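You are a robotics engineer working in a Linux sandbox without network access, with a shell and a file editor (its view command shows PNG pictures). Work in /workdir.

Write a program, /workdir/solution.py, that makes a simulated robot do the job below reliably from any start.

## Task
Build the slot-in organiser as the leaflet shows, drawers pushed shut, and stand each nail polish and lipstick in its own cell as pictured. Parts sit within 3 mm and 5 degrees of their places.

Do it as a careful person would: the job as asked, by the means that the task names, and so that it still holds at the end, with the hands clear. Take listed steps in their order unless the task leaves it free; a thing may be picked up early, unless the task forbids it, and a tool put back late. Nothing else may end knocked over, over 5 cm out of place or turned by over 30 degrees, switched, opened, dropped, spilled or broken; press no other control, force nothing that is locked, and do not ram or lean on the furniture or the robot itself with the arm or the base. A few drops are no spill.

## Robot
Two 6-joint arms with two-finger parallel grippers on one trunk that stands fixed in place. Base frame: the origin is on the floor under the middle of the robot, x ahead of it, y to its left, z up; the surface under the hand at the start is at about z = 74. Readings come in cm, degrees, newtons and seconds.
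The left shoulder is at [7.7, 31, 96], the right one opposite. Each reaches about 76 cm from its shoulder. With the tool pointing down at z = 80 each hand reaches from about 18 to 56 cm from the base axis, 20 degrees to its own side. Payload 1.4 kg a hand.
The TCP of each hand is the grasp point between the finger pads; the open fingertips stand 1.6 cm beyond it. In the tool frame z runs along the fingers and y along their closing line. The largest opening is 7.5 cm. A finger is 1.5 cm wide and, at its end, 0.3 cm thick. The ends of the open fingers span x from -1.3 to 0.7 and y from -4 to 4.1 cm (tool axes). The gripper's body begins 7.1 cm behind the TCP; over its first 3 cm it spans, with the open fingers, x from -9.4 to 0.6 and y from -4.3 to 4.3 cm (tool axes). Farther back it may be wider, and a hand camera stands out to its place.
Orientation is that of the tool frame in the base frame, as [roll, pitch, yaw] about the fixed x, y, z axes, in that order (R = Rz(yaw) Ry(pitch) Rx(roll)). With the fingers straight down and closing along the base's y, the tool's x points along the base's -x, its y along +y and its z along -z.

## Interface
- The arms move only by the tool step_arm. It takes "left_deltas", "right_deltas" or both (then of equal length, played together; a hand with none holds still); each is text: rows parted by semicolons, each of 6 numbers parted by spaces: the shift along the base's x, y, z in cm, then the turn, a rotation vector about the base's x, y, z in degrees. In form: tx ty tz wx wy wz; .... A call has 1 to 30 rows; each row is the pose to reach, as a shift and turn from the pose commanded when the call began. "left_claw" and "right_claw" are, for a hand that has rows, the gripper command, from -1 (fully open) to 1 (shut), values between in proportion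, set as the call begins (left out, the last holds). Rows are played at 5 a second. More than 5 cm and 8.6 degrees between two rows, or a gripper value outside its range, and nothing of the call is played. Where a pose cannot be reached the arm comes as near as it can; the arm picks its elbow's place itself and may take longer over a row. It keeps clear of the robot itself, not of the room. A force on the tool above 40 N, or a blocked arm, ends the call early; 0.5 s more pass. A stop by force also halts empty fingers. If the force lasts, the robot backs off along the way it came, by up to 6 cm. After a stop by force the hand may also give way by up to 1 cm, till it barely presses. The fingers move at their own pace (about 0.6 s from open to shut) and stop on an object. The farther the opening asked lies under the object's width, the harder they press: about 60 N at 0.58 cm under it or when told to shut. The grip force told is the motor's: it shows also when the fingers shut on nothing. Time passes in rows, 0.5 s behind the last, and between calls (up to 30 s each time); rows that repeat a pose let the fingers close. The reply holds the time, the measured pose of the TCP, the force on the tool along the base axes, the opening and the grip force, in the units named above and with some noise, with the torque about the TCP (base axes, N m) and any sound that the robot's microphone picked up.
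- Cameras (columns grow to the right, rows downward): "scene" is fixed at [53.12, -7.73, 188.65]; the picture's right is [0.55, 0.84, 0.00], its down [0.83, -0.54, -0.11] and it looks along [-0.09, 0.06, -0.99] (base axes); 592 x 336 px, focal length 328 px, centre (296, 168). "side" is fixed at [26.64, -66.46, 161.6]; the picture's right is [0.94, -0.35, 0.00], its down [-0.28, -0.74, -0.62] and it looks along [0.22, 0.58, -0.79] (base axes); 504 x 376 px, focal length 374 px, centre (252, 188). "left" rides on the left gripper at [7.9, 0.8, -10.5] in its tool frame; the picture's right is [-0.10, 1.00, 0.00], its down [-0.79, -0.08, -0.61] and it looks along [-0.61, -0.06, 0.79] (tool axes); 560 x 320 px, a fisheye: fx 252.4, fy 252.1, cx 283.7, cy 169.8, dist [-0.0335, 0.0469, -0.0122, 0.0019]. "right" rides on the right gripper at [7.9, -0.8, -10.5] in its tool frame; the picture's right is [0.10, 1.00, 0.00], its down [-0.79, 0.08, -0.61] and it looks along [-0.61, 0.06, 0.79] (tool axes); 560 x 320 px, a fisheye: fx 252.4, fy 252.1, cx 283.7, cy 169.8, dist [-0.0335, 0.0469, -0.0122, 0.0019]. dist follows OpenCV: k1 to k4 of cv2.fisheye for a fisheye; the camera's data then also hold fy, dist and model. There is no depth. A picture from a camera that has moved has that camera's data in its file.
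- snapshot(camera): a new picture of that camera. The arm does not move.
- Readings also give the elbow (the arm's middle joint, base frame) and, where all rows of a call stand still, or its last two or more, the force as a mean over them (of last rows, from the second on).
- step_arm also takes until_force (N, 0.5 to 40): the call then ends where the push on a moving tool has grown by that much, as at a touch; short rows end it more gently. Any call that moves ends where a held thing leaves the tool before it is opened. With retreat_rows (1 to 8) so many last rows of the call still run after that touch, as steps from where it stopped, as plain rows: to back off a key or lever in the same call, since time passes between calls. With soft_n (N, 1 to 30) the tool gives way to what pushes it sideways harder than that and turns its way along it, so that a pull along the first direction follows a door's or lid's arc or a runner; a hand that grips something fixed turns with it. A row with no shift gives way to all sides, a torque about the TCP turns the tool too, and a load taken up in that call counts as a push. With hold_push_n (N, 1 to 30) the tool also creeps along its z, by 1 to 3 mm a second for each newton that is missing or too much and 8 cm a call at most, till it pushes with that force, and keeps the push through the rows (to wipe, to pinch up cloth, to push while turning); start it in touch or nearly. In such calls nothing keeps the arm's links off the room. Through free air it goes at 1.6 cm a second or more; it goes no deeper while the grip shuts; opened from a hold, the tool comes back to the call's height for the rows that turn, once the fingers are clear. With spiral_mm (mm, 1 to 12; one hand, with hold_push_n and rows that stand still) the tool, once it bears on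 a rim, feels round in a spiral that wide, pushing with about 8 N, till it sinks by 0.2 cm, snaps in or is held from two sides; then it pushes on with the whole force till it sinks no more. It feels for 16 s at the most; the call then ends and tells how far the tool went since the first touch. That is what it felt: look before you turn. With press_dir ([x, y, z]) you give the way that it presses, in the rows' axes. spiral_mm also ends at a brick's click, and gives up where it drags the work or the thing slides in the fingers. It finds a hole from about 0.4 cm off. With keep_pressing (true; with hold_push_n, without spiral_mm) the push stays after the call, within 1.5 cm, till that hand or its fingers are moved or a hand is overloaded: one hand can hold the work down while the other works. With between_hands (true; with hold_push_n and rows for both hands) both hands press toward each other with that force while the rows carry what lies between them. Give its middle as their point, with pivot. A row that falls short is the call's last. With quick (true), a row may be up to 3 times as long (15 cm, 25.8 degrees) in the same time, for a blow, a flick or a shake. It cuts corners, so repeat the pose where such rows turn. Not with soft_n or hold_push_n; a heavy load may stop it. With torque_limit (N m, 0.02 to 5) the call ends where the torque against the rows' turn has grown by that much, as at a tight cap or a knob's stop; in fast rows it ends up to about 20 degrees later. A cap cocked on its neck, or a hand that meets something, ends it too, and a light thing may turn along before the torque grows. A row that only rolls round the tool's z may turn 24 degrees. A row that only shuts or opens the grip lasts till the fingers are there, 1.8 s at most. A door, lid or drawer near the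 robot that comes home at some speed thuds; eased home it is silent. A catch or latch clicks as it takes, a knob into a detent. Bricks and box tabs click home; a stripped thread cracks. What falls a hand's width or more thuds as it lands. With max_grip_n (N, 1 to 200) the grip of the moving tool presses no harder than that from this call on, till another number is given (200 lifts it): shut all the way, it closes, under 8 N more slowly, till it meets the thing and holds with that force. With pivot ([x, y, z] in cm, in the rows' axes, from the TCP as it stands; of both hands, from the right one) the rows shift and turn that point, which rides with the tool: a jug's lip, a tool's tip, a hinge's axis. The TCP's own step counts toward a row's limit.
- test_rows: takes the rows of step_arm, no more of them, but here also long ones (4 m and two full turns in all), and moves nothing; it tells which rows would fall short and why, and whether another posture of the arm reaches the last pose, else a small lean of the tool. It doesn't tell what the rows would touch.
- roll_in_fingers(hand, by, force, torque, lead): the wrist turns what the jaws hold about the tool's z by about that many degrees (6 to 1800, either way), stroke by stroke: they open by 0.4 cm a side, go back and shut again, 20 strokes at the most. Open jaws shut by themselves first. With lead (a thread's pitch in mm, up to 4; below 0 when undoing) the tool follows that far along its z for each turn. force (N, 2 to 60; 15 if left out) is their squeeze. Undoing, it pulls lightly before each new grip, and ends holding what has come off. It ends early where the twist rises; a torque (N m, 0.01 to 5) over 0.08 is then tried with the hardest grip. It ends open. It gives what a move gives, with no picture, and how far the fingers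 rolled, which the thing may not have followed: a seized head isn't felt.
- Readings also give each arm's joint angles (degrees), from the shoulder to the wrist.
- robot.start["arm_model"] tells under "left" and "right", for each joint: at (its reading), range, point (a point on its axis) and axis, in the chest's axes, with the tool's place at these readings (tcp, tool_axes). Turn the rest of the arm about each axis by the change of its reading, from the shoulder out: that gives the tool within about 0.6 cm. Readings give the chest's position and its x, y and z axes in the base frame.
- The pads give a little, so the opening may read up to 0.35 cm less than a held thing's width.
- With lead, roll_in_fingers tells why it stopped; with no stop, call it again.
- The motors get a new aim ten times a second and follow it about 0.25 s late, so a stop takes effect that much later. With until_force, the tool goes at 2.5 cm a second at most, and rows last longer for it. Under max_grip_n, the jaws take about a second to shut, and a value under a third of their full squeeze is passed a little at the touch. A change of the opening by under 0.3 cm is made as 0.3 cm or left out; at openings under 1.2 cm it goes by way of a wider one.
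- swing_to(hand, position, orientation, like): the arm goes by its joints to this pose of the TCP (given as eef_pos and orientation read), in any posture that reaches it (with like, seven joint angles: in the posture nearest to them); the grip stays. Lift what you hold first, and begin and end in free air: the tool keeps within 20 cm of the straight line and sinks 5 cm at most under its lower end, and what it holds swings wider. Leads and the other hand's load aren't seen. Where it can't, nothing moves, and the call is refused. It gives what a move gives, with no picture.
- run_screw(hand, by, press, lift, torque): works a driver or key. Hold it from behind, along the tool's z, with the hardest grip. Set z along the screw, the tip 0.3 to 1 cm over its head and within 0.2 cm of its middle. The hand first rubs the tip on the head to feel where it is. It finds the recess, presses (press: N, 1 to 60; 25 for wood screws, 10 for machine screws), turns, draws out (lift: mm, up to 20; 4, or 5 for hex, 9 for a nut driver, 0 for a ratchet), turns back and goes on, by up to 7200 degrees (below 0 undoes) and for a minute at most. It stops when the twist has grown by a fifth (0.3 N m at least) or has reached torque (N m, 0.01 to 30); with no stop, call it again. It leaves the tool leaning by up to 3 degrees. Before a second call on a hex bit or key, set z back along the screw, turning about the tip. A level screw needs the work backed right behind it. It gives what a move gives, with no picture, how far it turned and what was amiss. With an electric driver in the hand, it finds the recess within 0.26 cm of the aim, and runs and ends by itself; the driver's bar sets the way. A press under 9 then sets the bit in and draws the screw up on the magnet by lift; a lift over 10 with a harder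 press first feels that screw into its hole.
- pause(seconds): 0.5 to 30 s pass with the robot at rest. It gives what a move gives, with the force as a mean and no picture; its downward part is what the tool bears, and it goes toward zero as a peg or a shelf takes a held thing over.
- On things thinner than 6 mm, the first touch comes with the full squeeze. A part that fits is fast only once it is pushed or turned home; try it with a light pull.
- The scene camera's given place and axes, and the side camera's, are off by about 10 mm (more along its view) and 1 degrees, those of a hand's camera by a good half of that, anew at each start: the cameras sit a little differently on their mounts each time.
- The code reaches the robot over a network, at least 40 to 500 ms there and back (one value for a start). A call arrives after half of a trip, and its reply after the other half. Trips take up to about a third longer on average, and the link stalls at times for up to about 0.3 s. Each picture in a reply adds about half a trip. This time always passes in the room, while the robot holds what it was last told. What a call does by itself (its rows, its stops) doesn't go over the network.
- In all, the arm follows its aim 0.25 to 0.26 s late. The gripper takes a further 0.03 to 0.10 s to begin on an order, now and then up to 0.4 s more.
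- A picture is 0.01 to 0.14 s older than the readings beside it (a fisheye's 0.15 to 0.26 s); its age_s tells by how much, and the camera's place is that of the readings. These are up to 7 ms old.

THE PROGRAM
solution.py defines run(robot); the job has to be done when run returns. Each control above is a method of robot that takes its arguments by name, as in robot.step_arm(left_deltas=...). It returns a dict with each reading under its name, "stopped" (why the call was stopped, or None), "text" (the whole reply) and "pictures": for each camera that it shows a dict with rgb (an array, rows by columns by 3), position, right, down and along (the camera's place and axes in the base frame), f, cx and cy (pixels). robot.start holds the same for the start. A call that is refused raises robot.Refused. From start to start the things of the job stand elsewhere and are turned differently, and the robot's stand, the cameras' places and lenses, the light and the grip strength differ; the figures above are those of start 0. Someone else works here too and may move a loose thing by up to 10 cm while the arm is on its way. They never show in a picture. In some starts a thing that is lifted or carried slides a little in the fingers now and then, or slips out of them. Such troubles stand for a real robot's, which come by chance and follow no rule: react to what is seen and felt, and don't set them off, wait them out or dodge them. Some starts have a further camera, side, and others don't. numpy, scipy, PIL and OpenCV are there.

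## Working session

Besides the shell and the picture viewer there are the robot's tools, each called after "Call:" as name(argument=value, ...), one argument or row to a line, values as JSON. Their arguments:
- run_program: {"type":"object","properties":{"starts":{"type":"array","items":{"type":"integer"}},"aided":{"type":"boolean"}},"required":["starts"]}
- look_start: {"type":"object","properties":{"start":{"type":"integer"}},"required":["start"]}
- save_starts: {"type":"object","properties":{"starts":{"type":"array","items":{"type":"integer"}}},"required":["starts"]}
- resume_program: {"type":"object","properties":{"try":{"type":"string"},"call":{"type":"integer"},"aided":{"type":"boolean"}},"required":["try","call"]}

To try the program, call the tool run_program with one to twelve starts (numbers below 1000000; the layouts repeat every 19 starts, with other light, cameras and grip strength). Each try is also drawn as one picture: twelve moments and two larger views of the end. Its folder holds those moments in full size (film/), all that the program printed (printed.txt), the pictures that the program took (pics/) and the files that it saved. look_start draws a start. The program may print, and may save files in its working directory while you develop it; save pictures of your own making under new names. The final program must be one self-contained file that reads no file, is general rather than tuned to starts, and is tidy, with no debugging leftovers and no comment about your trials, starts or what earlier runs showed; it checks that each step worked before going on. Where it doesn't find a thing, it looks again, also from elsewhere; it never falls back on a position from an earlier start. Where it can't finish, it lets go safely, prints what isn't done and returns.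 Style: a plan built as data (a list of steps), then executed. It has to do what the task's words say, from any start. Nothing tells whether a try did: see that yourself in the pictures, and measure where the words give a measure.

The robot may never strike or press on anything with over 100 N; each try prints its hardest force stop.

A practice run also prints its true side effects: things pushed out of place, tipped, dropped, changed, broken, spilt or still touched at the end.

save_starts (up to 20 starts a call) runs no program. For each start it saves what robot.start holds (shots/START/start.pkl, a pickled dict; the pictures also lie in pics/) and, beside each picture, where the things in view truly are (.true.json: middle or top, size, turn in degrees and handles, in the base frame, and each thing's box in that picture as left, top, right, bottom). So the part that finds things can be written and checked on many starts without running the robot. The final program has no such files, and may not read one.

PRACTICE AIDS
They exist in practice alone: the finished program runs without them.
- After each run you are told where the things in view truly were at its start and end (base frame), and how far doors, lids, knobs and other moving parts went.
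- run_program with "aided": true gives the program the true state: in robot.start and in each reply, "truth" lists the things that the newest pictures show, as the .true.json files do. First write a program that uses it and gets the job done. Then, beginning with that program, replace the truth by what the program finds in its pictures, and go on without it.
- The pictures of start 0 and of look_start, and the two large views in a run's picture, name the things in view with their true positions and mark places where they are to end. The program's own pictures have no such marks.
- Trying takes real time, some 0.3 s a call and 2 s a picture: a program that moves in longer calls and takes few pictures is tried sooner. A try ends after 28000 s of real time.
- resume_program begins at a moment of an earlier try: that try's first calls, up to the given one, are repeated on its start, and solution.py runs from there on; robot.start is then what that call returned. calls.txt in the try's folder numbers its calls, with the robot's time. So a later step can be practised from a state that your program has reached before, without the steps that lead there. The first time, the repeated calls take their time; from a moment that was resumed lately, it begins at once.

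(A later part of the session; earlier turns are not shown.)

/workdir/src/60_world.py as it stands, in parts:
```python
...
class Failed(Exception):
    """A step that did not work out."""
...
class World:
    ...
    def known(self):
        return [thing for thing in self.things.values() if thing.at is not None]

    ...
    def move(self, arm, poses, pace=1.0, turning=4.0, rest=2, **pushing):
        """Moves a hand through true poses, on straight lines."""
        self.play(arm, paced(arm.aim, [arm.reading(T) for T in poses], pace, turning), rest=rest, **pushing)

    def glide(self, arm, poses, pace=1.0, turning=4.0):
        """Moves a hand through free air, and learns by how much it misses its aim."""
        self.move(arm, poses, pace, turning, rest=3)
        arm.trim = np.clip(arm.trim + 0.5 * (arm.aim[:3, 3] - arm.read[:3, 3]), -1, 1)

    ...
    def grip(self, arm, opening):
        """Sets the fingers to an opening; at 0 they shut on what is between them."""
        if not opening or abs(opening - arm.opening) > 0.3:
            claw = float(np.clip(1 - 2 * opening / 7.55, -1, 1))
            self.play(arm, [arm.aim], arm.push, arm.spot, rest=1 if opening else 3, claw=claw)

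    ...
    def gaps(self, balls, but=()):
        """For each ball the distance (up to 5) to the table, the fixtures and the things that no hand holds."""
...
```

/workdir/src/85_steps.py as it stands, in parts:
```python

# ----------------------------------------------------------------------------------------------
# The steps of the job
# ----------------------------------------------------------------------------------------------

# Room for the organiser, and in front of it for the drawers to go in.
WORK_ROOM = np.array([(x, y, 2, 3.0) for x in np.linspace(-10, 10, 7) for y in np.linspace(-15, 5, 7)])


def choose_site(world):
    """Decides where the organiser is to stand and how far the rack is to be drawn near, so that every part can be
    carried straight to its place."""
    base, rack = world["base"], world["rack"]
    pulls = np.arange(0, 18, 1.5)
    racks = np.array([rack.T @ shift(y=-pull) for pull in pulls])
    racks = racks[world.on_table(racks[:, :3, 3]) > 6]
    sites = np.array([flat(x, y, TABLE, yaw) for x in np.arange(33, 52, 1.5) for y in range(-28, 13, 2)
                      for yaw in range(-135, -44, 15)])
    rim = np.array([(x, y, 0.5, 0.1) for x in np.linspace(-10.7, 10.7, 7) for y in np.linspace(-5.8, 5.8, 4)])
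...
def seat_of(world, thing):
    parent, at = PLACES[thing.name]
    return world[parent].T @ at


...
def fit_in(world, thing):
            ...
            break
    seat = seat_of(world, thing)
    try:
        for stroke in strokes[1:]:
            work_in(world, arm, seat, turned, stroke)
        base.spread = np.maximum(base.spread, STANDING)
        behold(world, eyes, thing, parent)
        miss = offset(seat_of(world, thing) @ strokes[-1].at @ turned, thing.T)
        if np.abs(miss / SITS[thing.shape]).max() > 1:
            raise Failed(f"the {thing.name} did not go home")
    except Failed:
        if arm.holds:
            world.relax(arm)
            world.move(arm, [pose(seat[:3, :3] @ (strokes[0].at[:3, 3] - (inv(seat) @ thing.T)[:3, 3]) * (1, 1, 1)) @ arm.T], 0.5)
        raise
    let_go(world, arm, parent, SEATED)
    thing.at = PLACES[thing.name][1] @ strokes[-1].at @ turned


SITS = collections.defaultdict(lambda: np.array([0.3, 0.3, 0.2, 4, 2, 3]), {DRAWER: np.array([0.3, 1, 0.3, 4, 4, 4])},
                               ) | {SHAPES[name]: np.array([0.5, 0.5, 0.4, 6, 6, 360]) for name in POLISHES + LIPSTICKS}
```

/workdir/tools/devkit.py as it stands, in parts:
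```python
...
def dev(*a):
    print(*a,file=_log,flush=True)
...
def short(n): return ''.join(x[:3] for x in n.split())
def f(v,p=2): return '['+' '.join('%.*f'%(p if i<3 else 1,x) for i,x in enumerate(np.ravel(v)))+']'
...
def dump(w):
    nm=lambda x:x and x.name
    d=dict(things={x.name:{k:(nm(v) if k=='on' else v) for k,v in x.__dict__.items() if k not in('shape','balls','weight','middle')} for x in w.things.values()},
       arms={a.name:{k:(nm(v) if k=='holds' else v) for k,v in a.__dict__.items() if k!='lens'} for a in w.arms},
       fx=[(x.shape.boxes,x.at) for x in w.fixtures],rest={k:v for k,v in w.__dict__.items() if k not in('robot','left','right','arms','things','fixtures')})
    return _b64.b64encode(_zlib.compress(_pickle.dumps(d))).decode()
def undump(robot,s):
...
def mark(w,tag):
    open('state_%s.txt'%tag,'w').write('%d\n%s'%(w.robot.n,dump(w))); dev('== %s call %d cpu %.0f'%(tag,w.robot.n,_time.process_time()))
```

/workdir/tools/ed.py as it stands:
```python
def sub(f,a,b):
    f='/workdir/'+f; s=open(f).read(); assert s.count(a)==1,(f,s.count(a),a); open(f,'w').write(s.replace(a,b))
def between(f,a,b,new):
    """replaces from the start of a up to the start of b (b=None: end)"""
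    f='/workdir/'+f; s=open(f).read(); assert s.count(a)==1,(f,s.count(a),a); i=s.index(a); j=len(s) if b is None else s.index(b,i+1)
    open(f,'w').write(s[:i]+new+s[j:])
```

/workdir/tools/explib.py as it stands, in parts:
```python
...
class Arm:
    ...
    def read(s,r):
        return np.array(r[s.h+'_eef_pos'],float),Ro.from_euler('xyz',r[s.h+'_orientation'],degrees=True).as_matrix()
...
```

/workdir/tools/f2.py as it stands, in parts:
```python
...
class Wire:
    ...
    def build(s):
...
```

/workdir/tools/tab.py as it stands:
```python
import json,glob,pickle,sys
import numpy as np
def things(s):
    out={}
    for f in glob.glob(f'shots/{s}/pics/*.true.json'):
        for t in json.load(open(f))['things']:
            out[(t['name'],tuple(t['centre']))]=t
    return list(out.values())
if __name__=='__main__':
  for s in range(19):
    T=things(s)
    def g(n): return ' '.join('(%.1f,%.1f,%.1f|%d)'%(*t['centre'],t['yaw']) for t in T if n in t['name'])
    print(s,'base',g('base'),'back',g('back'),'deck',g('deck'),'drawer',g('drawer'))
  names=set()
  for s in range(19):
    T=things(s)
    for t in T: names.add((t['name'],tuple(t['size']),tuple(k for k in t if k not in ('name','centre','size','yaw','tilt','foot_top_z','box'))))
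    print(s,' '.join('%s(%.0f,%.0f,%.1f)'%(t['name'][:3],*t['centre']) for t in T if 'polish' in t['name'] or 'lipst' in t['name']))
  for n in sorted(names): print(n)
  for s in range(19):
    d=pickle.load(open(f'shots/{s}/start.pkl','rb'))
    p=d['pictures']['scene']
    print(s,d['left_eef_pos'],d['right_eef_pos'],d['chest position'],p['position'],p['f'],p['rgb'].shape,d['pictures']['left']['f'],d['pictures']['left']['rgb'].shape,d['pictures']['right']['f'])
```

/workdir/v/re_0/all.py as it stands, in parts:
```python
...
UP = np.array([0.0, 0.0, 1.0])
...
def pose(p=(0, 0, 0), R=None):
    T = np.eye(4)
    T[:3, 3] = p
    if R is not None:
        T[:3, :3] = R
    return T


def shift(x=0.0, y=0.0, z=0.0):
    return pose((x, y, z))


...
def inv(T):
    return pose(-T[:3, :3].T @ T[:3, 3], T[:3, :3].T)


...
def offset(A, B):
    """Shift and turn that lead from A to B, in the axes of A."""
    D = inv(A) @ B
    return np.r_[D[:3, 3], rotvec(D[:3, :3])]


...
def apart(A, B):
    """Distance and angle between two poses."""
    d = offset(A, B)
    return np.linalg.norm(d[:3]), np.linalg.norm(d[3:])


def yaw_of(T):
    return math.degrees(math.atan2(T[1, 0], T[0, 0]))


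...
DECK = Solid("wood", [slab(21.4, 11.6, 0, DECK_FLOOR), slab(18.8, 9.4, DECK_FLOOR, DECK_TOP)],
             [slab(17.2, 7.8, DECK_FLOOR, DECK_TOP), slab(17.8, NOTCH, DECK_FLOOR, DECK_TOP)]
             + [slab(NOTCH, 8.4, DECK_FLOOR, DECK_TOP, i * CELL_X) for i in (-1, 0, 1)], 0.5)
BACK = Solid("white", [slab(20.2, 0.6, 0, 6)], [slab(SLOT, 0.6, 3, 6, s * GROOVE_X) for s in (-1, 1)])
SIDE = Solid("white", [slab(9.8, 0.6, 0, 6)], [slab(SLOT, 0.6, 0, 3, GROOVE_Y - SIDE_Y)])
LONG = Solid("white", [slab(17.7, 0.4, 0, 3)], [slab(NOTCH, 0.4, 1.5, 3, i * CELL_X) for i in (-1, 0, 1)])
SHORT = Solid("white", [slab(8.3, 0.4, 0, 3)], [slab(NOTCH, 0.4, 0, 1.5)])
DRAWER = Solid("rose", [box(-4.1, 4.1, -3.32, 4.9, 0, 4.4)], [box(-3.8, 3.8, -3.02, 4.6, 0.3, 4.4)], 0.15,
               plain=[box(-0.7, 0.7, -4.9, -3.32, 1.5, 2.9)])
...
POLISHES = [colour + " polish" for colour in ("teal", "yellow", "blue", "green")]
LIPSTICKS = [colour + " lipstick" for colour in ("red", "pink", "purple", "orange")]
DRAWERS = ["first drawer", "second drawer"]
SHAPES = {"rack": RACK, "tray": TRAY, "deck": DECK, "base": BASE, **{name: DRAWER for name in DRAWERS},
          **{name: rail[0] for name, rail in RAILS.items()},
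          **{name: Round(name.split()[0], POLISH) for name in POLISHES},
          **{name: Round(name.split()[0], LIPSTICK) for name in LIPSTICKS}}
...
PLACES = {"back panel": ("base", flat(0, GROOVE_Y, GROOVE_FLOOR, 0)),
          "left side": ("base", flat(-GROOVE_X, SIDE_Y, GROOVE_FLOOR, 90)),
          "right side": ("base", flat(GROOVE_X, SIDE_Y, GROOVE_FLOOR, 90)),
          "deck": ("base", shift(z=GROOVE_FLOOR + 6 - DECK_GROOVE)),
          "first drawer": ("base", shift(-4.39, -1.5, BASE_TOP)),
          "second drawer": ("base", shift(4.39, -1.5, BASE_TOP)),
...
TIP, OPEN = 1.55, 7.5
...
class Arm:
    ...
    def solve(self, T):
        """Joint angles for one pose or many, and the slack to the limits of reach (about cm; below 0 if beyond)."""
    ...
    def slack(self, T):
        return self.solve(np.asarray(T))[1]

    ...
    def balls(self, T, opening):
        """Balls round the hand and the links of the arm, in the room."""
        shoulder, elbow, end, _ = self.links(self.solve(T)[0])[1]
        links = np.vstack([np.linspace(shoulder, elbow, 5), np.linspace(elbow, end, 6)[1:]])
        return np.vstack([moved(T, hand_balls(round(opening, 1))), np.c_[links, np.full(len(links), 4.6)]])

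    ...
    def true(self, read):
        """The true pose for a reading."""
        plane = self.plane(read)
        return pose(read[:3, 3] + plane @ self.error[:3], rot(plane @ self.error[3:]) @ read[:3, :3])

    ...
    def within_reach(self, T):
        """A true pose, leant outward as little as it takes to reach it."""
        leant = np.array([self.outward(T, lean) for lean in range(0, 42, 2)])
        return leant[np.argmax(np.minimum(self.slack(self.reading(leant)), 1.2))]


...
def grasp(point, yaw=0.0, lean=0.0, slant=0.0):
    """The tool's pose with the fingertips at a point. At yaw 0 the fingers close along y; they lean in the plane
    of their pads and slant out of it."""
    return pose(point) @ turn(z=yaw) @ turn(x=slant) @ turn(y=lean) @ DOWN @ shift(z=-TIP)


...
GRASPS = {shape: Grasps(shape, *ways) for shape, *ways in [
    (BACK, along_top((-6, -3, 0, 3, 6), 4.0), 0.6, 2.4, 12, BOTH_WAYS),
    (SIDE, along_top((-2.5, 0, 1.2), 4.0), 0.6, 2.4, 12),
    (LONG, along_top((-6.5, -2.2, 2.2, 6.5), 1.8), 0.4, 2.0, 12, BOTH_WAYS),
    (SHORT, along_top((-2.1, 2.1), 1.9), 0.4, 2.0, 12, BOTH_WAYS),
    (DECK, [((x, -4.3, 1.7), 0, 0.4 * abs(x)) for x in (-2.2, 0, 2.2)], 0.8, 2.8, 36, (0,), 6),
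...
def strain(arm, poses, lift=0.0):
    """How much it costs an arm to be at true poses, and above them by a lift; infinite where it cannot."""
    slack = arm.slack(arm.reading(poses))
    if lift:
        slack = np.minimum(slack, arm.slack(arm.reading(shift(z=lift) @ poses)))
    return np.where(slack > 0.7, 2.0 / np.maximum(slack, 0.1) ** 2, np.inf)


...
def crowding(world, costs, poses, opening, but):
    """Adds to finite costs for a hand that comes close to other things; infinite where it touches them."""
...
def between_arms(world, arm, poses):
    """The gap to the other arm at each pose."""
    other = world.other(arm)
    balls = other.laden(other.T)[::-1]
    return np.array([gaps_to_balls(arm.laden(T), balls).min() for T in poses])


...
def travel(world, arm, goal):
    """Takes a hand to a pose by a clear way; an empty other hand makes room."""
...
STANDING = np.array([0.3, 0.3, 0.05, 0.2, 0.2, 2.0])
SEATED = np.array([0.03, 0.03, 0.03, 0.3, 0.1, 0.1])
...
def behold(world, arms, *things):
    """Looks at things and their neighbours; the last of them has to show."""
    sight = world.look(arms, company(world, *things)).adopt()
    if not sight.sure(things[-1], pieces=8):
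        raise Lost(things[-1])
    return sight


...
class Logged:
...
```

```bash
cd /workdir && cat tools/build.py tools/devlog.py tools/devkit.py tools/replay.py tools/ed.py tools/core.py tools/mont.py exp/s1.py; ls runs v | head -120; ls start0 start0/pics
```

```text
"""build.py [experiment.py]: joins src/*.py (and a dev script) into solution.py"""
import sys,glob
s=''.join(open(f).read() for f in sorted(glob.glob('/workdir/src/*.py')))
if len(sys.argv)>1:
    s+='\n\n'+open('/workdir/tools/devlog.py').read()+open('/workdir/tools/devkit.py').read()
    for f in sys.argv[1:]: s+='\n'+open(f).read()
compile(s,'solution.py','exec')
open('/workdir/solution.py','w').write(s); print(len(s.split('\n')),'lines')


import pickle as _pickle, atexit as _atexit
class Logged:
    def __init__(self, robot):
        self._r = robot; self.start = robot.start; self.Refused = robot.Refused
        self._f = open('log.pkl', 'wb'); self.n = 0; self.last = robot.start
        self.put(('start', {}, robot.start))
    def put(self, x):
        _pickle.dump(x, self._f); self._f.flush()
    def __getattr__(self, name):
        f = getattr(self._r, name)
        def call(**kw):
            self.n += 1
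            r = f(**kw)
            self.last = r
            q = dict(r)
            q['pictures'] = {c: {k: v for k, v in p.items() if k != 'rgb'} for c, p in r.get('pictures', {}).items()}
            self.put((name, kw, q))
            return r
        return call

np.set_printoptions(precision=2,suppress=True,linewidth=190)
import time as _time, base64 as _b64, zlib as _zlib
_log=open('dev.txt','w')
def dev(*a):
    print(*a,file=_log,flush=True)
def overlay(fit,view,sc=2):
    im=cv2.resize(np.clip(view.what.rgb,0,255).astype(np.uint8)[:,:,::-1],None,fx=sc,fy=sc,interpolation=cv2.INTER_CUBIC)
    for e in fit.edges:
        if e.view is not view: continue
        d,s=e.nearest(0.8); px=view.what.project(apply(inv(view.T)@e.body.T,e.p))
        for q,dd,ss in zip(px,d,s):
            cv2.circle(im,tuple(np.rint(((q+.5)*sc-.5)*16).astype(int).tolist()),14,(0,200,0) if abs(dd)<1 and ss>.2 else (0,0,255),-1,cv2.LINE_AA,4)
    return im[::-1,::-1].copy() if view.what.fisheye else im
def short(n): return ''.join(x[:3] for x in n.split())
def f(v,p=2): return '['+' '.join('%.*f'%(p if i<3 else 1,x) for i,x in enumerate(np.ravel(v)))+']'
_fit0=Sight.fit
def _fit(self):
    t=_time.process_time(); _fit0(self); t=_time.process_time()-t; n=self.world.robot.n
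    try:
        cv2.imwrite('L%04d.jpg'%n,np.vstack([overlay(self.last,v) for v in self.views.values()]),[1,85])
    except Exception as e: dev('overlay',e)
    dev('  L%d %.1fs'%(n,t),' '.join('%s%s'%(a.name[0],f(offset(a.T,self.nodes[a].T))) for a in self.views),'|',' '.join('%s %.2f/%d'%(short(x.name),x.support,x.pieces) for x in self.things),
        *[' grip'+f(offset(x.at,inv(self.nodes[x.on].T)@self.nodes[x].T)) for x in self.things if isinstance(x.on,Arm)])
    return self
Sight.fit=_fit
def truth_list(r):
    t=r.get('truth',[]); return t['things'] if isinstance(t,dict) else t
_send0=World._send
def _send(self,a,rows,claw):
    try: _send0(self,a,rows,claw)
    finally:
        r=self.robot.last
        extra=[l[:110] for l in r['text'].split('\n') if l and not l.startswith(('time_s','left_','right_','chest','left joints','right joints'))]
        dev('    c%d t%.0f %s n%d at%s off%s F%s w%.2f/%.0f'%(self.robot.n,r['time_s'],a.name[0],len(rows),f(a.read[:3,3],1),f(np.r_[a.read[:3,3]-a.aim[:3,3],rotvec(a.read[:3,:3]@a.aim[:3,:3].T)]),f(a.force,0),a.opening,a.squeeze),r['stopped'] or '',*extra)
World._send=_send
_find0=Search.find
def _find(self,thing,*a,**k):
    r=_find0(self,thing,*a,**k); dev('  find',thing.name,r and '%.2f %s yaw %.0f tilt %.0f'%(r[0],f(r[1][:3,3],1),yaw_of(r[1]),tilt_of(r[1]))); return r
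Search.find=_find
_facing0=Search.facing
def _facing(self,thing,T):
    r=_facing0(self,thing,T); dev('  facing',thing.name,'%.0f %.2f'%(yaw_of(T),r)); return r
Search.facing=_facing
def dump(w):
    nm=lambda x:x and x.name
    d=dict(things={x.name:{k:(nm(v) if k=='on' else v) for k,v in x.__dict__.items() if k not in('shape','balls','weight','middle')} for x in w.things.values()},
       arms={a.name:{k:(nm(v) if k=='holds' else v) for k,v in a.__dict__.items() if k!='lens'} for a in w.arms},
       fx=[(x.shape.boxes,x.at) for x in w.fixtures],rest={k:v for k,v in w.__dict__.items() if k not in('robot','left','right','arms','things','fixtures')})
    return _b64.b64encode(_zlib.compress(_pickle.dumps(d))).decode()
def undump(robot,s):
    d=_pickle.loads(_zlib.decompress(_b64.b64decode(s))); w=World.__new__(World); w.robot=robot; w.__dict__.update(d['rest'])
    w.things={n:Thing(n,sh) for n,sh in SHAPES.items()}; w.left,w.right=w.arms=[Arm.__new__(Arm),Arm.__new__(Arm)]
    by={**w.things,'left':w.left,'right':w.right,None:None}
    for n,v in d['things'].items(): w.things[n].__dict__.update(v,on=by[v['on']])
    for n,v in d['arms'].items(): by[n].__dict__.update(v,holds=by[v['holds']])
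    w.fixtures=[]
    for h,T in d['fx']: w.fixtures.append(Thing('fixture',Solid('white',list(np.reshape(h,(-1,2,3))),spacing=9))); w.fixtures[-1].put(None,T,np.zeros(6))
    return w
def mark(w,tag):
    open('state_%s.txt'%tag,'w').write('%d\n%s'%(w.robot.n,dump(w))); dev('== %s call %d cpu %.0f'%(tag,w.robot.n,_time.process_time()))
"""replay.py run_dir script.py : runs current code against the logged pictures"""
import sys,os,pickle,glob
sys.path.insert(0,'/workdir/tools')
from rl import *
class Replay:
    class Refused(Exception): pass
    def __init__(s,D,at=0):
        s.D=D; s.L=load(D); s.files=picfiles(D,s.L); s.start=s.L[0][2]; s.i=at
    def step_arm(s,**k):
        if s.i+1<len(s.L) and s.L[s.i+1][0]=='step_arm': s.i+=1
        return reading(s.L,s.i)
    def snapshot(s,camera):
        j=s.i+1
        while j<len(s.L) and not(s.L[j][0]=='snapshot' and s.L[j][1]['camera']==camera): j+=1
        if j>=len(s.L): raise SystemExit('out of pictures')
        s.i=j; return {'pictures':{camera:getpic(s.D,s.L,j,s.files)}}
def source(*scripts):
    return ''.join(open(f).read() for f in sorted(glob.glob('/workdir/src/*.py'))+['/workdir/tools/devlog.py','/workdir/tools/devkit.py']+list(scripts))
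if __name__=='__main__':
    D=os.path.abspath(sys.argv[1]); src=source(*map(os.path.abspath,sys.argv[2:])); out='/workdir/v/re_'+D.split('start')[-1]; os.makedirs(out,exist_ok=True); os.chdir(out)
    open('all.py','w').write(src); g={}; exec(compile(src,out+'/all.py','exec'),g); g['run'](Replay(D))
def sub(f,a,b):
    f='/workdir/'+f; s=open(f).read(); assert s.count(a)==1,(f,s.count(a),a); open(f,'w').write(s.replace(a,b))
def between(f,a,b,new):
    """replaces from the start of a up to the start of b (b=None: end)"""
    f='/workdir/'+f; s=open(f).read(); assert s.count(a)==1,(f,s.count(a),a); i=s.index(a); j=len(s) if b is None else s.index(b,i+1)
    open(f,'w').write(s[:i]+new+s[j:])
import sys,pickle,glob,time; sys.path.insert(0,'/workdir/tools')
for _f in sorted(glob.glob('/workdir/src/*.py')): exec(compile(open(_f).read(),_f,'exec'))
from rl import *
np.set_printoptions(precision=3,suppress=True,linewidth=170)
def toolT(r,h): return pose(r[h+'_eef_pos'],Rotation.from_euler('xyz',r[h+'_orientation'],degrees=True).as_matrix())
def overlay(fit,view,sc=3,rot180=True,crop=None):
    im=cv2.resize(np.clip(view.what.rgb,0,255).astype(np.uint8)[:,:,::-1],None,fx=sc,fy=sc,interpolation=cv2.INTER_CUBIC)
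    pts=[]
    for e in fit.edges:
        if e.view is not view: continue
        d,s=e.nearest(0.8); px=view.what.project(apply(inv(view.T)@e.body.T,e.p)); pts.append(px)
        for q,dd,ss in zip(px,d,s):
            ok=abs(dd)<1 and ss>.2
            cv2.circle(im,tuple(np.rint(((q+.5)*sc-.5)*16).astype(int).tolist()),20 if sc<4 else 28,(0,200,0) if ok else (0,0,255),-1,cv2.LINE_AA,4)
    if crop and pts:
        P=np.vstack(pts); lo=np.maximum(P.min(0)-crop,0)*sc; hi=(P.max(0)+crop)*sc
        im=im[int(lo[1]):int(hi[1]),int(lo[0]):int(hi[0])]
    return im[::-1,::-1].copy() if rot180 else im
def sheet(ims,cols,out='v/a.png'):
    H=max(i.shape[0] for i in ims);W=max(i.shape[1] for i in ims)
    ims=[np.pad(i,((0,H-i.shape[0]),(0,W-i.shape[1]),(0,0))) for i in ims]
    while len(ims)%cols: ims.append(ims[0]*0)
    cv2.imwrite(out,np.vstack([np.hstack(ims[i:i+cols]) for i in range(0,len(ims),cols)]))
import sys,cv2,numpy as np
# usage: mont.py out scale cols rot files...
out,sc,cols,rot=sys.argv[1],float(sys.argv[2]),int(sys.argv[3]),int(sys.argv[4])
ims=[]
for f in sys.argv[5:]:
    im=cv2.imread(f)
    if im is None: continue
    if rot: im=im[::-1,::-1].copy()
    im=cv2.resize(im,None,fx=sc,fy=sc,interpolation=cv2.INTER_CUBIC if sc>1 else cv2.INTER_AREA)
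    cv2.putText(im,f.split('/')[-1][:-4],(5,18),0,0.55,(0,255,255),2)
    ims.append(im)
H=max(i.shape[0] for i in ims);W=max(i.shape[1] for i in ims)
ims=[np.pad(i,((0,H-i.shape[0]),(0,W-i.shape[1]),(0,0))) for i in ims]
while len(ims)%cols: ims.append(ims[0]*0)
cv2.imwrite(out,np.vstack([np.hstack(ims[i:i+cols]) for i in range(0,len(ims),cols)]))
def run(robot):
    robot=Logged(robot); w=World(robot)
    try: survey(w)
    except Failed as e: print('FAILED',e)
    mark(w,'survey')
    print(' '.join('%s(%.1f,%.1f|%.0f)'%(short(x.name),*x.centre[:2],yaw_of(x.T)) for x in w.known() if x.on is None),f(w.scene_shift))
runs:
002_start1
003_start0
004_start0
005_start0
006_start0
007_start0
007_start12
007_start7
008_start0
008_start7
009_start0
010_start0
011_start0
011_start13
011_start8
012_start0
012_start1
012_start2
012_start3
012_start4
012_start5
012_start6
012_start7
012_start8
012_start9

v:
a.png
b.png
c1.png
c2.png
c3.png
c4.png
f0.png
f1.png
f10.png
f11.png
f12.png
f13.png
f14.png
f15.png
f16.png
f17.png
f18.png
f2.png
f3.png
f4.png
f5.png
f6.png
f7.png
f8.png
f9.png
layouts.pkl
left.png
m0.png
m1.png
m2.png
re_0
re_1
re_3
re_5
re_8
res.npy
right.png
rows.npy
scene.png
side.png
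start0:
pics

start0/pics:
000_left.json
000_left.png
000_right.json
000_right.png
000_scene.json
000_scene.png
000_side.json
000_side.png
```

View /workdir/start0/pics/000_side.png

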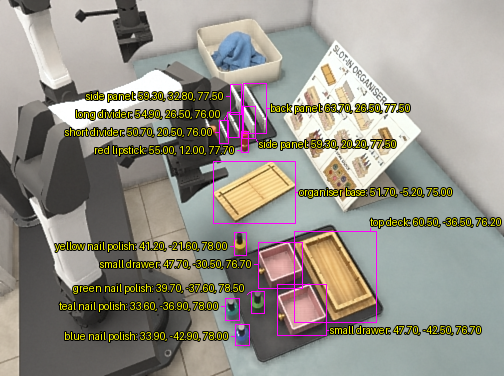

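```bash
cd /workdir && cat tools/lay.py tools/rl.py; ls runs/012_start2 runs/012_start2/pics; ls shots shots/0 shots/0/pics; cat shots/0/pics/000_scene.true.json | head -c 3000
```

```text
from core import *
from tab import things
class Rb: pass
def layout(s):
    """world from truth + scene picture"""
    rb=Rb(); rb.start=pickle.load(open(f'shots/{s}/start.pkl','rb')); w=World(rb)
    p=Picture(rb.start['pictures']['scene']); p.rgb/=table_tint(p)[0]
    S=Search(w,p,p.T); tr=things(s); I=np.eye(4)
    cells=S.table(); w.top=ConvexHull(cells).equations
    found={}
    for n,x in w.things.items():
        if n in RAILS: continue
        if n=='deck': w.fixtures=S.fixtures()
        r=S.find(x,[(I,[0] if isinstance(x.shape,Round) else range(0,90 if x.shape is DRAWER else 180,10))])
        if r is None: continue
        x.put(None,r[1],np.ones(6)); found[n]=r
        if n not in('rack','tray'): S.claim(x)
        elif n=='rack': S.claim(x)
        else: S.claim(x); w.fixtures=S.fixtures(); fx=w.fixtures; S.taken[:]=False
    w.fixtures=fx
    TT=lambda t:flat(t['centre'][0],t['centre'][1],t['foot_top_z'][0],t['yaw'])
    g=lambda n:[TT(t) for t in tr if n in t['name']]
    d=g('base')[0][:3,3]-w['base'].T[:3,3]; d[2]=0
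    for x in w.known()+w.fixtures: x.at=pose(d)@x.at
    w.top[:,2]-=w.top[:,:2]@d[:2]
    w['base'].at=g('base')[0]; w['deck'].at=g('deck')[0]
    for n,T in zip(DRAWERS,g('drawer')): w[n].at=T
    R=g('back')[0]@shift(0,-12.7,-.5); w['rack'].at=R
    if w['tray'].T[1,3]>w['base'].T[1,3]: w['tray'].at=w['deck'].T@shift(0,-9,-.5)
    for n,(sh,x,y) in RAILS.items(): w[n].put(None,R@shift(x,y,.5),np.ones(6))
    for n in POLISHES+LIPSTICKS:
        t=[t for t in tr if t['name'].replace('nail ','')==n]
        if t: w[n].put(None,TT(t[0]),np.ones(6))
    return w
def draw(w,extra=(),sc=4):
    im=np.full((80*sc,130*sc,3),255,np.uint8)
    px=lambda P:np.rint(np.c_[(65-P[:,1])*sc,(85-P[:,0])*sc]).astype(np.int32)
    G=np.stack(np.meshgrid(85-np.arange(80*sc)/sc,65-np.arange(130*sc)/sc,indexing='ij'),-1); im[w.on_table(G)>0]=(225,235,225)
    C={'wood':(0,140,200),'white':(120,120,120),'rose':(150,120,255),'dark':(0,0,0)}
    for x,T,c in [(x,x.T,None) for x in w.known()+w.fixtures]+list(extra):
        P=px(apply(T,x.shape.skin)); m=x.shape.material
        cv2.polylines(im,[cv2.convexHull(P)],True,c or C.get(m,(0,0,220) if 'lip' in x.name else (200,0,0)),1)
        if x.shape in(BASE,DECK,DRAWER): cv2.line(im,*map(tuple,px(apply(T,[(0,0,0),(0,-8,0)])).tolist()),c or C[m],1)
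    for a in w.arms: cv2.circle(im,tuple(px(a.foot[None])[0].tolist()),50*sc,(200,200,255),1)
    im[-1]=im[:,-1]=0
    return im
if __name__=='__main__':
    ws=[layout(s) for s in range(19)]
    for w in ws: w.robot=None
    pickle.dump([dict(top=w.top,fx=[(f.shape.hull,f.at) for f in w.fixtures],T={x.name:x.at for x in w.known()}) for w in ws],open('v/layouts.pkl','wb'))
    ims=[draw(w,sc=3) for w in ws]
    for s,im in enumerate(ims): cv2.putText(im,str(s),(5,20),0,.7,(0,0,0),2)
    sheet(ims,4)
import pickle,cv2,json,numpy as np
def load(D):
    out=[];f=open(D+'/log.pkl','rb')
    while True:
        try: out.append(pickle.load(f))
        except EOFError: break
    return out
def picdata(D,n,cam):
    d=json.load(open(f'{D}/pics/{n:03d}_{cam}.json')); d['rgb']=cv2.imread(f'{D}/pics/{n:03d}_{cam}.png')[:,:,::-1]
    return d
def plot(series,out,W=1500,h=170):
    ims=[]
    cols=[(200,0,0),(0,0,220),(0,150,0),(0,140,200),(150,0,150)]
    for name,ys in series:
        im=np.full((h,W,3),255,np.uint8); lo=min(np.nanmin(y) for y in ys); hi=max(np.nanmax(y) for y in ys)+1e-9
        if lo<0<hi: cv2.line(im,(0,int(h-8-(0-lo)/(hi-lo)*(h-16))),(W,int(h-8-(0-lo)/(hi-lo)*(h-16))),(200,200,200))
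        for y,c in zip(ys,cols):
            pts=np.c_[np.linspace(60,W-10,len(y)),h-8-(np.array(y)-lo)/(hi-lo)*(h-16)].astype(np.int32)
            cv2.polylines(im,[pts],False,c,1,cv2.LINE_AA)
            for p in pts: cv2.circle(im,tuple(int(x) for x in p),2,c,-1)
        cv2.putText(im,'%.2f'%hi,(2,14),0,.45,(0,0,0));cv2.putText(im,'%.2f'%lo,(2,h-4),0,.45,(0,0,0));cv2.putText(im,name,(2,h//2),0,.5,(0,0,0)); im[-1]=0
        ims.append(im)
    cv2.imwrite(out,np.vstack(ims))
import glob,os
def picfiles(D,L=None):
    L=L or load(D)
    fs=sorted((f for f in glob.glob(D+'/pics/*.png') if not os.path.basename(f).startswith('000_')),key=lambda f:int(os.path.basename(f).split('_')[0]))
    ns=[n for n,(name,kw,r) in enumerate(L) if name=='snapshot']
    return dict(zip(ns,fs[len(fs)-len(ns):] if len(fs)>=len(ns) else fs))
def getpic(D,L,n,files=None):
    files=files or picfiles(D,L)
    cam=L[n][1]['camera']; d=dict(L[n][2]['pictures'][cam]); d['rgb']=cv2.imread(files[n])[:,:,::-1]
    return d
def reading(L,n):
    while 'time_s' not in L[n][2]: n-=1
    return L[n][2]
runs/012_start2:
L0005.jpg
L0007.jpg
L0009.jpg
L0011.jpg
L0013.jpg
calls.txt
dev.txt
film
film.png
log.pkl
pics
printed.txt
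solution.py
state_survey.txt

runs/012_start2/pics:
000_left.json
000_left.png
000_right.json
000_right.png
000_scene.json
000_scene.png
000_side.json
000_side.png
004_scene.json
004_scene.png
007_left.json
007_left.png
010_right.json
010_right.png
012_right.json
012_right.png
015_right.json
015_right.png
017_right.json
017_right.png
shots:
0
1
10
11
12
13
14
15
16
17
18
2
3
4
5
6
7
8
9

shots/0:
pics
start.pkl

shots/0/pics:
000_left.json
000_left.png
000_left.true.json
000_right.json
000_right.png
000_right.true.json
000_scene.json
000_scene.png
000_scene.true.json
000_side.json
000_side.png
000_side.true.json
{"time_s": 0.0, "things": [{"name": "organiser base", "centre": [51.7, -5.2, 75.0], "size": [21.4, 11.6, 2.0], "yaw": 14.0, "tilt": 0, "foot_top_z": [74.0, 76.0], "box": [268, 163, 335, 229]}, {"name": "back panel", "centre": [63.7, 26.5, 77.5], "size": [20.2, 0.6, 6.0], "yaw": -90.0, "tilt": 0, "foot_top_z": [74.5, 80.5], "box": [372, 158, 426, 192]}, {"name": "side panel", "centre": [59.3, 32.8, 77.5], "size": [9.8, 0.6, 6.0], "yaw": -90.0, "tilt": 0, "foot_top_z": [74.5, 80.5], "box": [392, 145, 421, 164]}, {"name": "side panel", "centre": [59.3, 20.2, 77.5], "size": [9.8, 0.6, 6.0], "yaw": -90.0, "tilt": 0, "foot_top_z": [74.5, 80.5], "box": [362, 165, 391, 183]}, {"name": "small drawer", "centre": [47.7, -30.5, 76.7], "size": [8.2, 9.8, 4.4], "yaw": -90.0, "tilt": 0, "foot_top_z": [74.5, 78.9], "box": [216, 212, 251, 245]}, {"name": "small drawer", "centre": [47.7, -42.5, 76.7], "size": [8.2, 9.8, 4.4], "yaw": -90.0, "tilt": 0, "foot_top_z": [74.5, 78.9], "box": [185, 231, 221, 265]}, {"name": "top deck", "centre": [60.5, -36.5, 76.2], "size": [21.4, 11.6, 3.4], "yaw": -90.0, "tilt": 0, "foot_top_z": [74.5, 77.9], "box": [203, 236, 274, 300]}, {"name": "long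 divider", "centre": [54.9, 26.5, 76.0], "size": [17.7, 0.4, 3.0], "yaw": -90.0, "tilt": 0, "foot_top_z": [74.5, 77.5], "box": [361, 140, 405, 169]}, {"name": "short divider", "centre": [50.7, 32.5, 76.0], "size": [8.3, 0.4, 3.0], "yaw": -90.0, "tilt": 0, "foot_top_z": [74.5, 77.5], "box": [379, 128, 401, 143]}, {"name": "short divider", "centre": [50.7, 20.5, 76.0], "size": [8.3, 0.4, 3.0], "yaw": -90.0, "tilt": 0, "foot_top_z": [74.5, 77.5], "box": [351, 146, 373, 161]}, {"name": "short divider", "centre": [46.5, 26.5, 76.0], "size": [8.3, 0.4, 3.0], "yaw": -90.0, "tilt": 0, "foot_top_z": [74.5, 77.5], "box": [359, 127, 380, 142]}, {"name": "teal nail polish", "centre": [33.6, -36.9, 78.0], "size": [3.1, 3.0, 8.0], "yaw": 130.0, "tilt": 0, "foot_top_z": [74.0, 82.0], "box": [188, 197, 202, 206]}, {"name": "yellow nail polish", "centre": [41.2, -21.6, 78.0], "size": [3.1, 3.0, 8.0], "yaw": -24.0, "tilt": 0, "foot_top_z": [74.0, 82.0], "box": [240, 191, 250, 200]}, {"name": "blue nail polish", "centre": [33.9, -42.9, 78.0], "size": [3.1, 3.0, 8.0], "yaw": -93.0, "tilt": 0, "foot_top_z": [74.0, 82.0], "box": [173, 207, 188, 216]}, {"name": "green nail polish", "centre": [39.7, -37.6, 78.5], "size": [3.1, 3.0, 8.0], "yaw": -81.0, "tilt": 0, "foot_top_z": [74.5, 82.5], "box": [196, 213, 209, 222]}, {"name": "red lipstick", "centre": [55.0, 12.0, 77.7], "size": [2.2, 2.2, 7.4], "yaw": 39.0, "tilt": 0, "foot_top_z": [74.0, 81.4], "box": [344, 172, 354, 181]}]}
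```

```bash
cd /workdir && python3 - <<'E'
import sys; sys.path.insert(0,'tools')
from ed import *
between('src/85_steps.py','SITS = collections',None,'''def push_shut(world, drawer):
    """Pushes a drawer home by its knob, with the tips of the shut fingers."""
    base, ways = world["base"], []
    for arm, yaw, lean, slant in itertools.product(world.arms, (0, 180), range(-30, 31, 10), (22, 28, 34)):
        tips = grasp(KNOB, yaw, lean, -slant if yaw else slant)
        poses = np.array([drawer.T @ shift(y=-1.5) @ tips, seat_of(world, drawer) @ tips])
        cost = crowding(world, strain(arm, poses, 3), poses, 0.0, [drawer]).max()
        ways.append((cost + (lean / 18) ** 2 + 0.03 * apart(arm.T, poses[0])[0] + 0.01 * apart(arm.T, poses[0])[1], arm, tips))
    cost, arm, tips = min(ways, key=lambda way: way[0])
    if not np.isfinite(cost):
        raise Failed(f"the knob of the {drawer.name} is out of reach")
    travel(world, arm, arm.within_reach(drawer.T @ shift(0, -2.5, 4) @ tips))
    base.spread, drawer.spread = np.maximum(base.spread, STANDING), RUNNING
    behold(world, [arm], base, drawer)
    world.grip(arm, 0)
    for push in (0.5, 1.5, 2.5):
        world.glide(arm, [drawer.T @ shift(y=-1.2) @ tips])
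        behold(world, [arm], base, drawer)
        seat = seat_of(world, drawer)
        world.move(arm, [seat @ shift(y=0.15) @ tips], 0.3, rest=4, push=push * seat[:3, 1], spot=TIP * UP)
        world.move(arm, [seat @ shift(0, -2.5, 1) @ tips], 0.6)
        drawer.at, base.spread = PLACES[drawer.name][1], np.maximum(base.spread, STANDING)
        behold(world, [arm], base, drawer)
        if offset(seat_of(world, drawer), drawer.T)[1] > -0.12:
            drawer.spread = SEATED
            return
    raise Failed(f"the {drawer.name} does not shut")
''')
sub('src/85_steps.py','''def choose_site(world):''','''KNOB, RUNNING = (0, -5.2, 2.0), np.array([0.1, 0.8, 0.03, 0.2, 0.1, 1.0])

# How far from its last stroke a part may be seen and still count as being in.
LEEWAY = {**{shape: (0.3, 0.3, 0.2, 4, 2, 3) for shape in (BACK, SIDE, DECK, LONG, SHORT)}, DRAWER: (0.3, 1, 0.3, 4, 4, 4),
          **{SHAPES[name]: (0.6, 0.6, 0.4, 6, 6, 360) for name in POLISHES + LIPSTICKS}}


def choose_site(world):''')
sub('src/85_steps.py','miss / SITS[thing.shape]','miss / LEEWAY[thing.shape]')
sub('src/85_steps.py','''            world.move(arm, [pose(seat[:3, :3] @ (strokes[0].at[:3, 3] - (inv(seat) @ thing.T)[:3, 3]) * (1, 1, 1)) @ arm.T], 0.5)
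''','''            way = np.eye(3)[1 if thing.shape is DRAWER else 2]
            back = way * (strokes[0].at - inv(seat) @ thing.T)[:3, 3]
            world.move(arm, [pose(seat[:3, :3] @ back) @ arm.T], 0.5)
''')
open('src/90_plan.py','w').write('''

# ----------------------------------------------------------------------------------------------
# The plan
# ----------------------------------------------------------------------------------------------

Step = collections.namedtuple("Step", "action things")
PLAN = [Step(survey, []),
        Step(choose_site, []),
        Step(set_base, ["base"]),
        Step(draw_near, ["rack"]),
        *[Step(fit_in, [name]) for name in ("back panel", "left side", "right side", "deck")],
        *[Step(action, [name]) for name in DRAWERS for action in (fit_in, push_shut)],
        *[Step(fit_in, [name]) for name in ("long divider", "left divider", "right divider", "middle divider")],
        Step(put_back, ["rack"]),
        *[Step(fit_in, [name]) for name in POLISHES + LIPSTICKS]]
''')
open('exp/go.py','w').write('''
def run(robot):
    import traceback
    robot=Logged(robot)
    if STATE: robot.n=CALL; w=undump(robot,STATE)
    else: w=World(robot)
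    for k,s in list(enumerate(PLAN))[FIRST:LAST]:
        for attempt in range(TRIES):
            dev('##',k,s.action.__name__,*s.things,attempt)
            try: s.action(w,*map(w.things.get,s.things)); break
            except Failed as e:
                print('FAILED',k,*s.things,'c%d'%robot.n,e); dev('FAILED',e); mark(w,'f%d_%d'%(k,attempt))
            except Exception: print(traceback.format_exc()[-700:]); return
        else: return
        mark(w,str(k+1))
    print('done to',LAST)
''')
open('tools/go.py','w').write('''"""go.py LAST TRIES [run_dir tag] : dev build that runs PLAN[tag:LAST]"""
import sys,subprocess,re
last,tries=int(sys.argv[1]),int(sys.argv[2]); call,state,first=0,'',0
if len(sys.argv)>3:
    call,state=open('/workdir/runs/%s/state_%s.txt'%(sys.argv[3],sys.argv[4])).read().split('\\n'); t=sys.argv[4]
    first=1 if t=='survey' else int(re.findall(r'\\d+',t)[0])
open('/workdir/exp/state.py','w').write('STATE=%r\\nCALL,FIRST,LAST,TRIES=%s,%d,%d,%d\\n'%(state,call,first,last,tries))
subprocess.run(['python3','/workdir/tools/build.py','/workdir/exp/state.py','/workdir/exp/go.py']+sys.argv[5:]); print('call',call)
''')
E
python3 tools/go.py 5 1
```

```text
2327 lines
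call 0
```

```bash
cd /workdir && cat > tools/mock.py <<'E'
"""mock.py state_file... : plays the plan with ideal kinematics and no pictures"""
import sys,os,time,traceback,glob
sys.path.insert(0,'/workdir/tools')
os.makedirs('/tmp/mock%d'%os.getpid(),exist_ok=True)
files=[os.path.abspath(f) for f in sys.argv[1:] if not f.startswith('-')]; V='-v' in sys.argv
os.chdir('/tmp/mock%d'%os.getpid())
for _f in sorted(glob.glob('/workdir/src/*.py'))+['/workdir/tools/devlog.py','/workdir/tools/devkit.py']: exec(compile(open(_f).read(),_f,'exec'))
class Rb: n=0; t=0; pics=0
def play(self,arm,readings,push=(0,0,0),spot=(0,0,0),rest=0,claw=None,nudges=()):
    sl=arm.slack(np.array(readings)).min()
    if sl<-0.05: note('UNREACHABLE %.1f'%sl)
    for T in [arm.aim]+list(readings): pass
    gap=between_arms(self,arm,[arm.true(T) for T in readings[::2]]).min()
    if gap<4: note('ARMS %.1f'%gap)
    g=min(self.gaps(arm.balls(arm.true(T),arm.opening),[x for x in self.known() if x.name==getattr(self,'target',None)]).min() for T in readings)
    if g<0.05: note('HAND %.1f'%g)
    arm.aim=arm.read=readings[-1]; arm.joints=arm.solve(arm.read)[0]
    self.robot.n+=1; self.robot.t+=0.2*(len(readings)+rest)+0.8
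def grip(self,arm,opening):
    arm.opening=opening or (GRASPS[self[self.target].shape].width if self.target else 0)
    if not opening and NOW[0]=='push_shut': arm.opening=0.0
class Seen:
    def adopt(s): return s
    def sure(s,*a,**k): return True
def look(self,arms,things,**k):
    self.robot.pics+=len(arms); NOW[2]=max(NOW[2],len(arms)); return Seen()
World.play,World.grip,World.look=play,grip,look
_reach=reach_for
def reach_for(world,arm,thing,grip,**k):
    world.target=thing.name; note('%s:%s'%(arm.name[0],short(thing.name)),1); return _reach(world,arm,thing,grip,**k)
NOW=['',[],0]
def note(s,plain=0):
    if not plain: s='<%s@%s>'%(s,next(fr.name for fr in traceback.extract_stack()[::-1] if fr.name not in('note','play','move','glide','relax')))
    if s not in NOW[1] or plain: NOW[1].append(s)
for fn in files:
    w=undump(Rb(),open(fn).read().split('\n')[1]); out=[]; t0=time.process_time(); w.target=None
    for k,s in list(enumerate(PLAN))[1:]:
        NOW[:]=s.action.__name__,[],0; t=time.process_time()
        try: s.action(w,*map(w.things.get,s.things))
        except Failed as e: out.append('FAILED %d %s %s %s'%(k,s.things,NOW[1],e)); open('/workdir/v/mock_fail.txt','w').write('0\n'+dump(w)); break
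        if s.action is choose_site: NOW[1].append('site(%.0f,%.0f|%.0f) pull %.1f'%(*w.site[:2,3],yaw_of(w.site),apart(w.rack_near,w.rack_home)[0]))
        if s.action is fit_in and NOW[2]<2: NOW[1].append('alone')
        if V or any(x[0] in '<sa' for x in NOW[1]) or len(NOW[1])>1: out.append('%d:'%k+' '.join(NOW[1])+(' %.0fs'%(time.process_time()-t) if V else ''))
    print(fn.split('/')[-2],'calls',w.robot.n,'pics',w.robot.pics,'t %.0f cpu %.0f'%(w.robot.t,time.process_time()-t0),' | '.join(out),flush=True)
E
mkdir -p st && for s in 2 4 6 7 9; do mkdir -p st/$s; cp runs/012_start$s/state_survey.txt st/$s/s.txt; done; for s in 0 1 3 5 8; do mkdir -p st/$s; cp v/re_$s/state_survey.txt st/$s/s.txt; done; ls -la v/re_*/state_survey.txt; python3 tools/mock.py -v st/0/s.txt
```

```text
-rw-r--r-- 1 agent agent 7699 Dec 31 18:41 v/re_0/state_survey.txt
-rw-r--r-- 1 agent agent 7607 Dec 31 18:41 v/re_3/state_survey.txt
-rw-r--r-- 1 agent agent 7531 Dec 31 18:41 v/re_5/state_survey.txt
-rw-r--r-- 1 agent agent 7687 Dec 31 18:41 v/re_8/state_survey.txt
0 calls 183 pics 84 t 596 cpu 20 1:site(38,0|-90) pull 6.0 2s | 2:r:bas 2s | 3:l:redlip l:rac <HAND -0.5@drag> 1s | 4:l:bacpan alone 2s | 5:l:lefsid 1s | 6:l:rigsid 1s | 7:r:dec alone 2s | 8:r:firdra alone 2s | 9: 0s | 10:r:secdra alone 2s | 11: 0s | 12:l:londiv 1s | 13:l:lefdiv 1s | 14:l:rigdiv 1s | 15:l:middiv 1s | FAILED 16 ['rack'] [] the rack cannot be dragged to its placecp: cannot stat 'v/re_1/state_survey.txt': No such file or directory
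```

Call:
run_program(
  starts=[0],
)

```text
start 0: the program ran to its end; ended at 56 s after 24 calls; force stops 0; side effects: none; picture: runs/013_start0/film.png
truly, at the start (base frame, cm): organiser base middle [51.7, -5.2, 75.0], turned 14.0 degrees; back panel middle [63.7, 26.5, 77.5], turned -90.0 degrees; side panel middle [59.3, 32.8, 77.5], turned -90.0 degrees; side panel middle [59.3, 20.2, 77.5], turned -90.0 degrees; small drawer middle [47.7, -30.5, 76.7], turned -90.0 degrees; small drawer middle [47.7, -42.5, 76.7], turned -90.0 degrees; top deck middle [60.5, -36.5, 76.2], turned -90.0 degrees; long divider middle [54.9, 26.5, 76.0], turned -90.0 degrees; short divider middle [50.7, 32.5, 76.0], turned -90.0 degrees; short divider middle [50.7, 20.5, 76.0], turned -90.0 degrees; short divider middle [46.5, 26.5, 76.0], turned -90.0 degrees; teal nail polish middle [33.6, -36.9, 78.0], turned 130.0 degrees; yellow nail polish middle [41.2, -21.6, 78.0], turned -24.0 degrees; blue nail polish middle [33.9, -42.9, 78.0], turned -93.0 degrees; green nail polish middle [39.7, -37.6, 78.5], turned -81.0 degrees; red lipstick middle [55.0, 12.0, 77.7], turned 39.0 degrees
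truly, at the end (base frame, cm): organiser base middle [44.9, -3.5, 75.0], turned -42.0 degrees; back panel middle [63.7, 26.5, 77.5], turned -90.0 degrees; side panel middle [59.3, 32.8, 77.5], turned -90.0 degrees; side panel middle [59.3, 20.2, 77.5], turned -90.0 degrees; small drawer middle [47.7, -30.5, 76.7], turned -90.0 degrees; small drawer middle [47.7, -42.5, 76.7], turned -90.0 degrees; top deck middle [60.5, -36.5, 76.2], turned -90.0 degrees; long divider middle [54.9, 26.5, 76.0], turned -90.0 degrees; short divider middle [50.7, 32.5, 76.0], turned -90.0 degrees; short divider middle [50.7, 20.5, 76.0], turned -90.0 degrees; short divider middle [46.5, 26.5, 76.0], turned -90.0 degrees; teal nail polish middle [33.6, -36.9, 78.0], turned 130.0 degrees; yellow nail polish middle [41.2, -21.6, 78.0], turned -24.0 degrees; blue nail polish middle [33.9, -42.9, 78.0], turned -93.0 degrees; green nail polish middle [39.7, -37.6, 78.5], turned -81.0 degrees; red lipstick middle [55.0, 12.0, 77.7], turned 39.0 degrees
FAILED 2 base c24 stopped in row 21 (right hand): the held thing left the tool; the commanded pose is now the measured one
```

```bash
cd /workdir && sed -n '/## 1/,$p' runs/013_start0/dev.txt; ls runs/013_start0; python3 tools/mont.py v/a.png 0.7 2 0 runs/013_start0/L002*.jpg runs/013_start0/film/1[01]*
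```

```text
## 1 choose_site 0
== 2 call 13 cpu 10
## 2 set_base base 0
    c14 t39 r n19 at[51.6 -6.1 82.4] off[-0.18 0.06 0.01 -0.1 0.1 -0.0] F[-0 -2 -1] w7.49/0 
  L15 0.3s r[0.33 -0.22 0.15 0.1 0.3 -0.2] | bas 0.93/401 redlip 0.79/11 yelpol 0.44/9 tra 0.00/0 rac 1.00/16 dec 0.00/0 secdra 0.00/0
    c16 t40 r n2 at[51.6 -6.2 82.1] off[-0.25 -0.04 -0.32 -0.3 0.3 0.3] F[3 2 0] w1.98/0 
    c17 t43 r n9 at[51.5 -5.8 78.7] off[0.05 -0.06 0.06 -0.0 -0.1 0.1] F[0 -0 0] w1.98/0 
  L18 0.2s r[0.03 0.03 -0.02 0.0 0.1 -0.0] | bas 0.91/437 redlip 0.00/0 yelpol 0.00/0 tra 0.00/0 rac 1.00/11 dec 0.00/0 secdra 0.00/0
    c19 t45 r n5 at[51.3 -5.7 77.5] off[-0.20 -0.12 0.14 -0.2 0.5 0.1] F[1 0 4] w1.98/0 
    c20 t46 r n4 at[51.4 -5.6 77.5] off[-0.10 -0.11 0.12 -0.2 0.2 0.0] F[-2 0 3] w0.34/60 
    c21 t51 r n30 at[41.3 -1.8 77.5] off[0.00 0.00 0.00 0.0 0.0 0.0] F[0 0 0] w0.00/46 stopped in row 21 (right hand): the held thing left the tool; the commanded pose is now the measured one stopped in row 21 (right hand): the held thing left the tool; the commanded pose is now the measured one
    c22 t52 r n3 at[41.3 -1.8 77.4] off[0.03 -0.05 -0.02 0.2 0.1 -0.1] F[0 1 1] w0.00/46 
    c23 t54 r n2 at[41.6 -2.1 77.5] off[0.28 -0.33 0.08 -0.3 -0.2 -0.0] F[1 -1 1] w2.01/0 
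    c24 t56 r n10 at[41.2 -2.3 82.9] off[0.09 -0.26 -0.16 -0.2 0.1 -0.0] F[0 0 -0] w2.01/0 
FAILED stopped in row 21 (right hand): the held thing left the tool; the commanded pose is now the measured one
== f2_0 call 24 cpu 12
L0005.jpg
L0007.jpg
L0009.jpg
L0011.jpg
L0013.jpg
L0015.jpg
L0018.jpg
calls.txt
dev.txt
film
film.png
log.pkl
pics
printed.txt
solution.py
state_1.txt
state_2.txt
state_f2_0.txt[ WARN:0@0.008] global loadsave.cpp:275 findDecoder imread_('runs/013_start0/L002*.jpg'): can't open/read file: check file path/integrity
```

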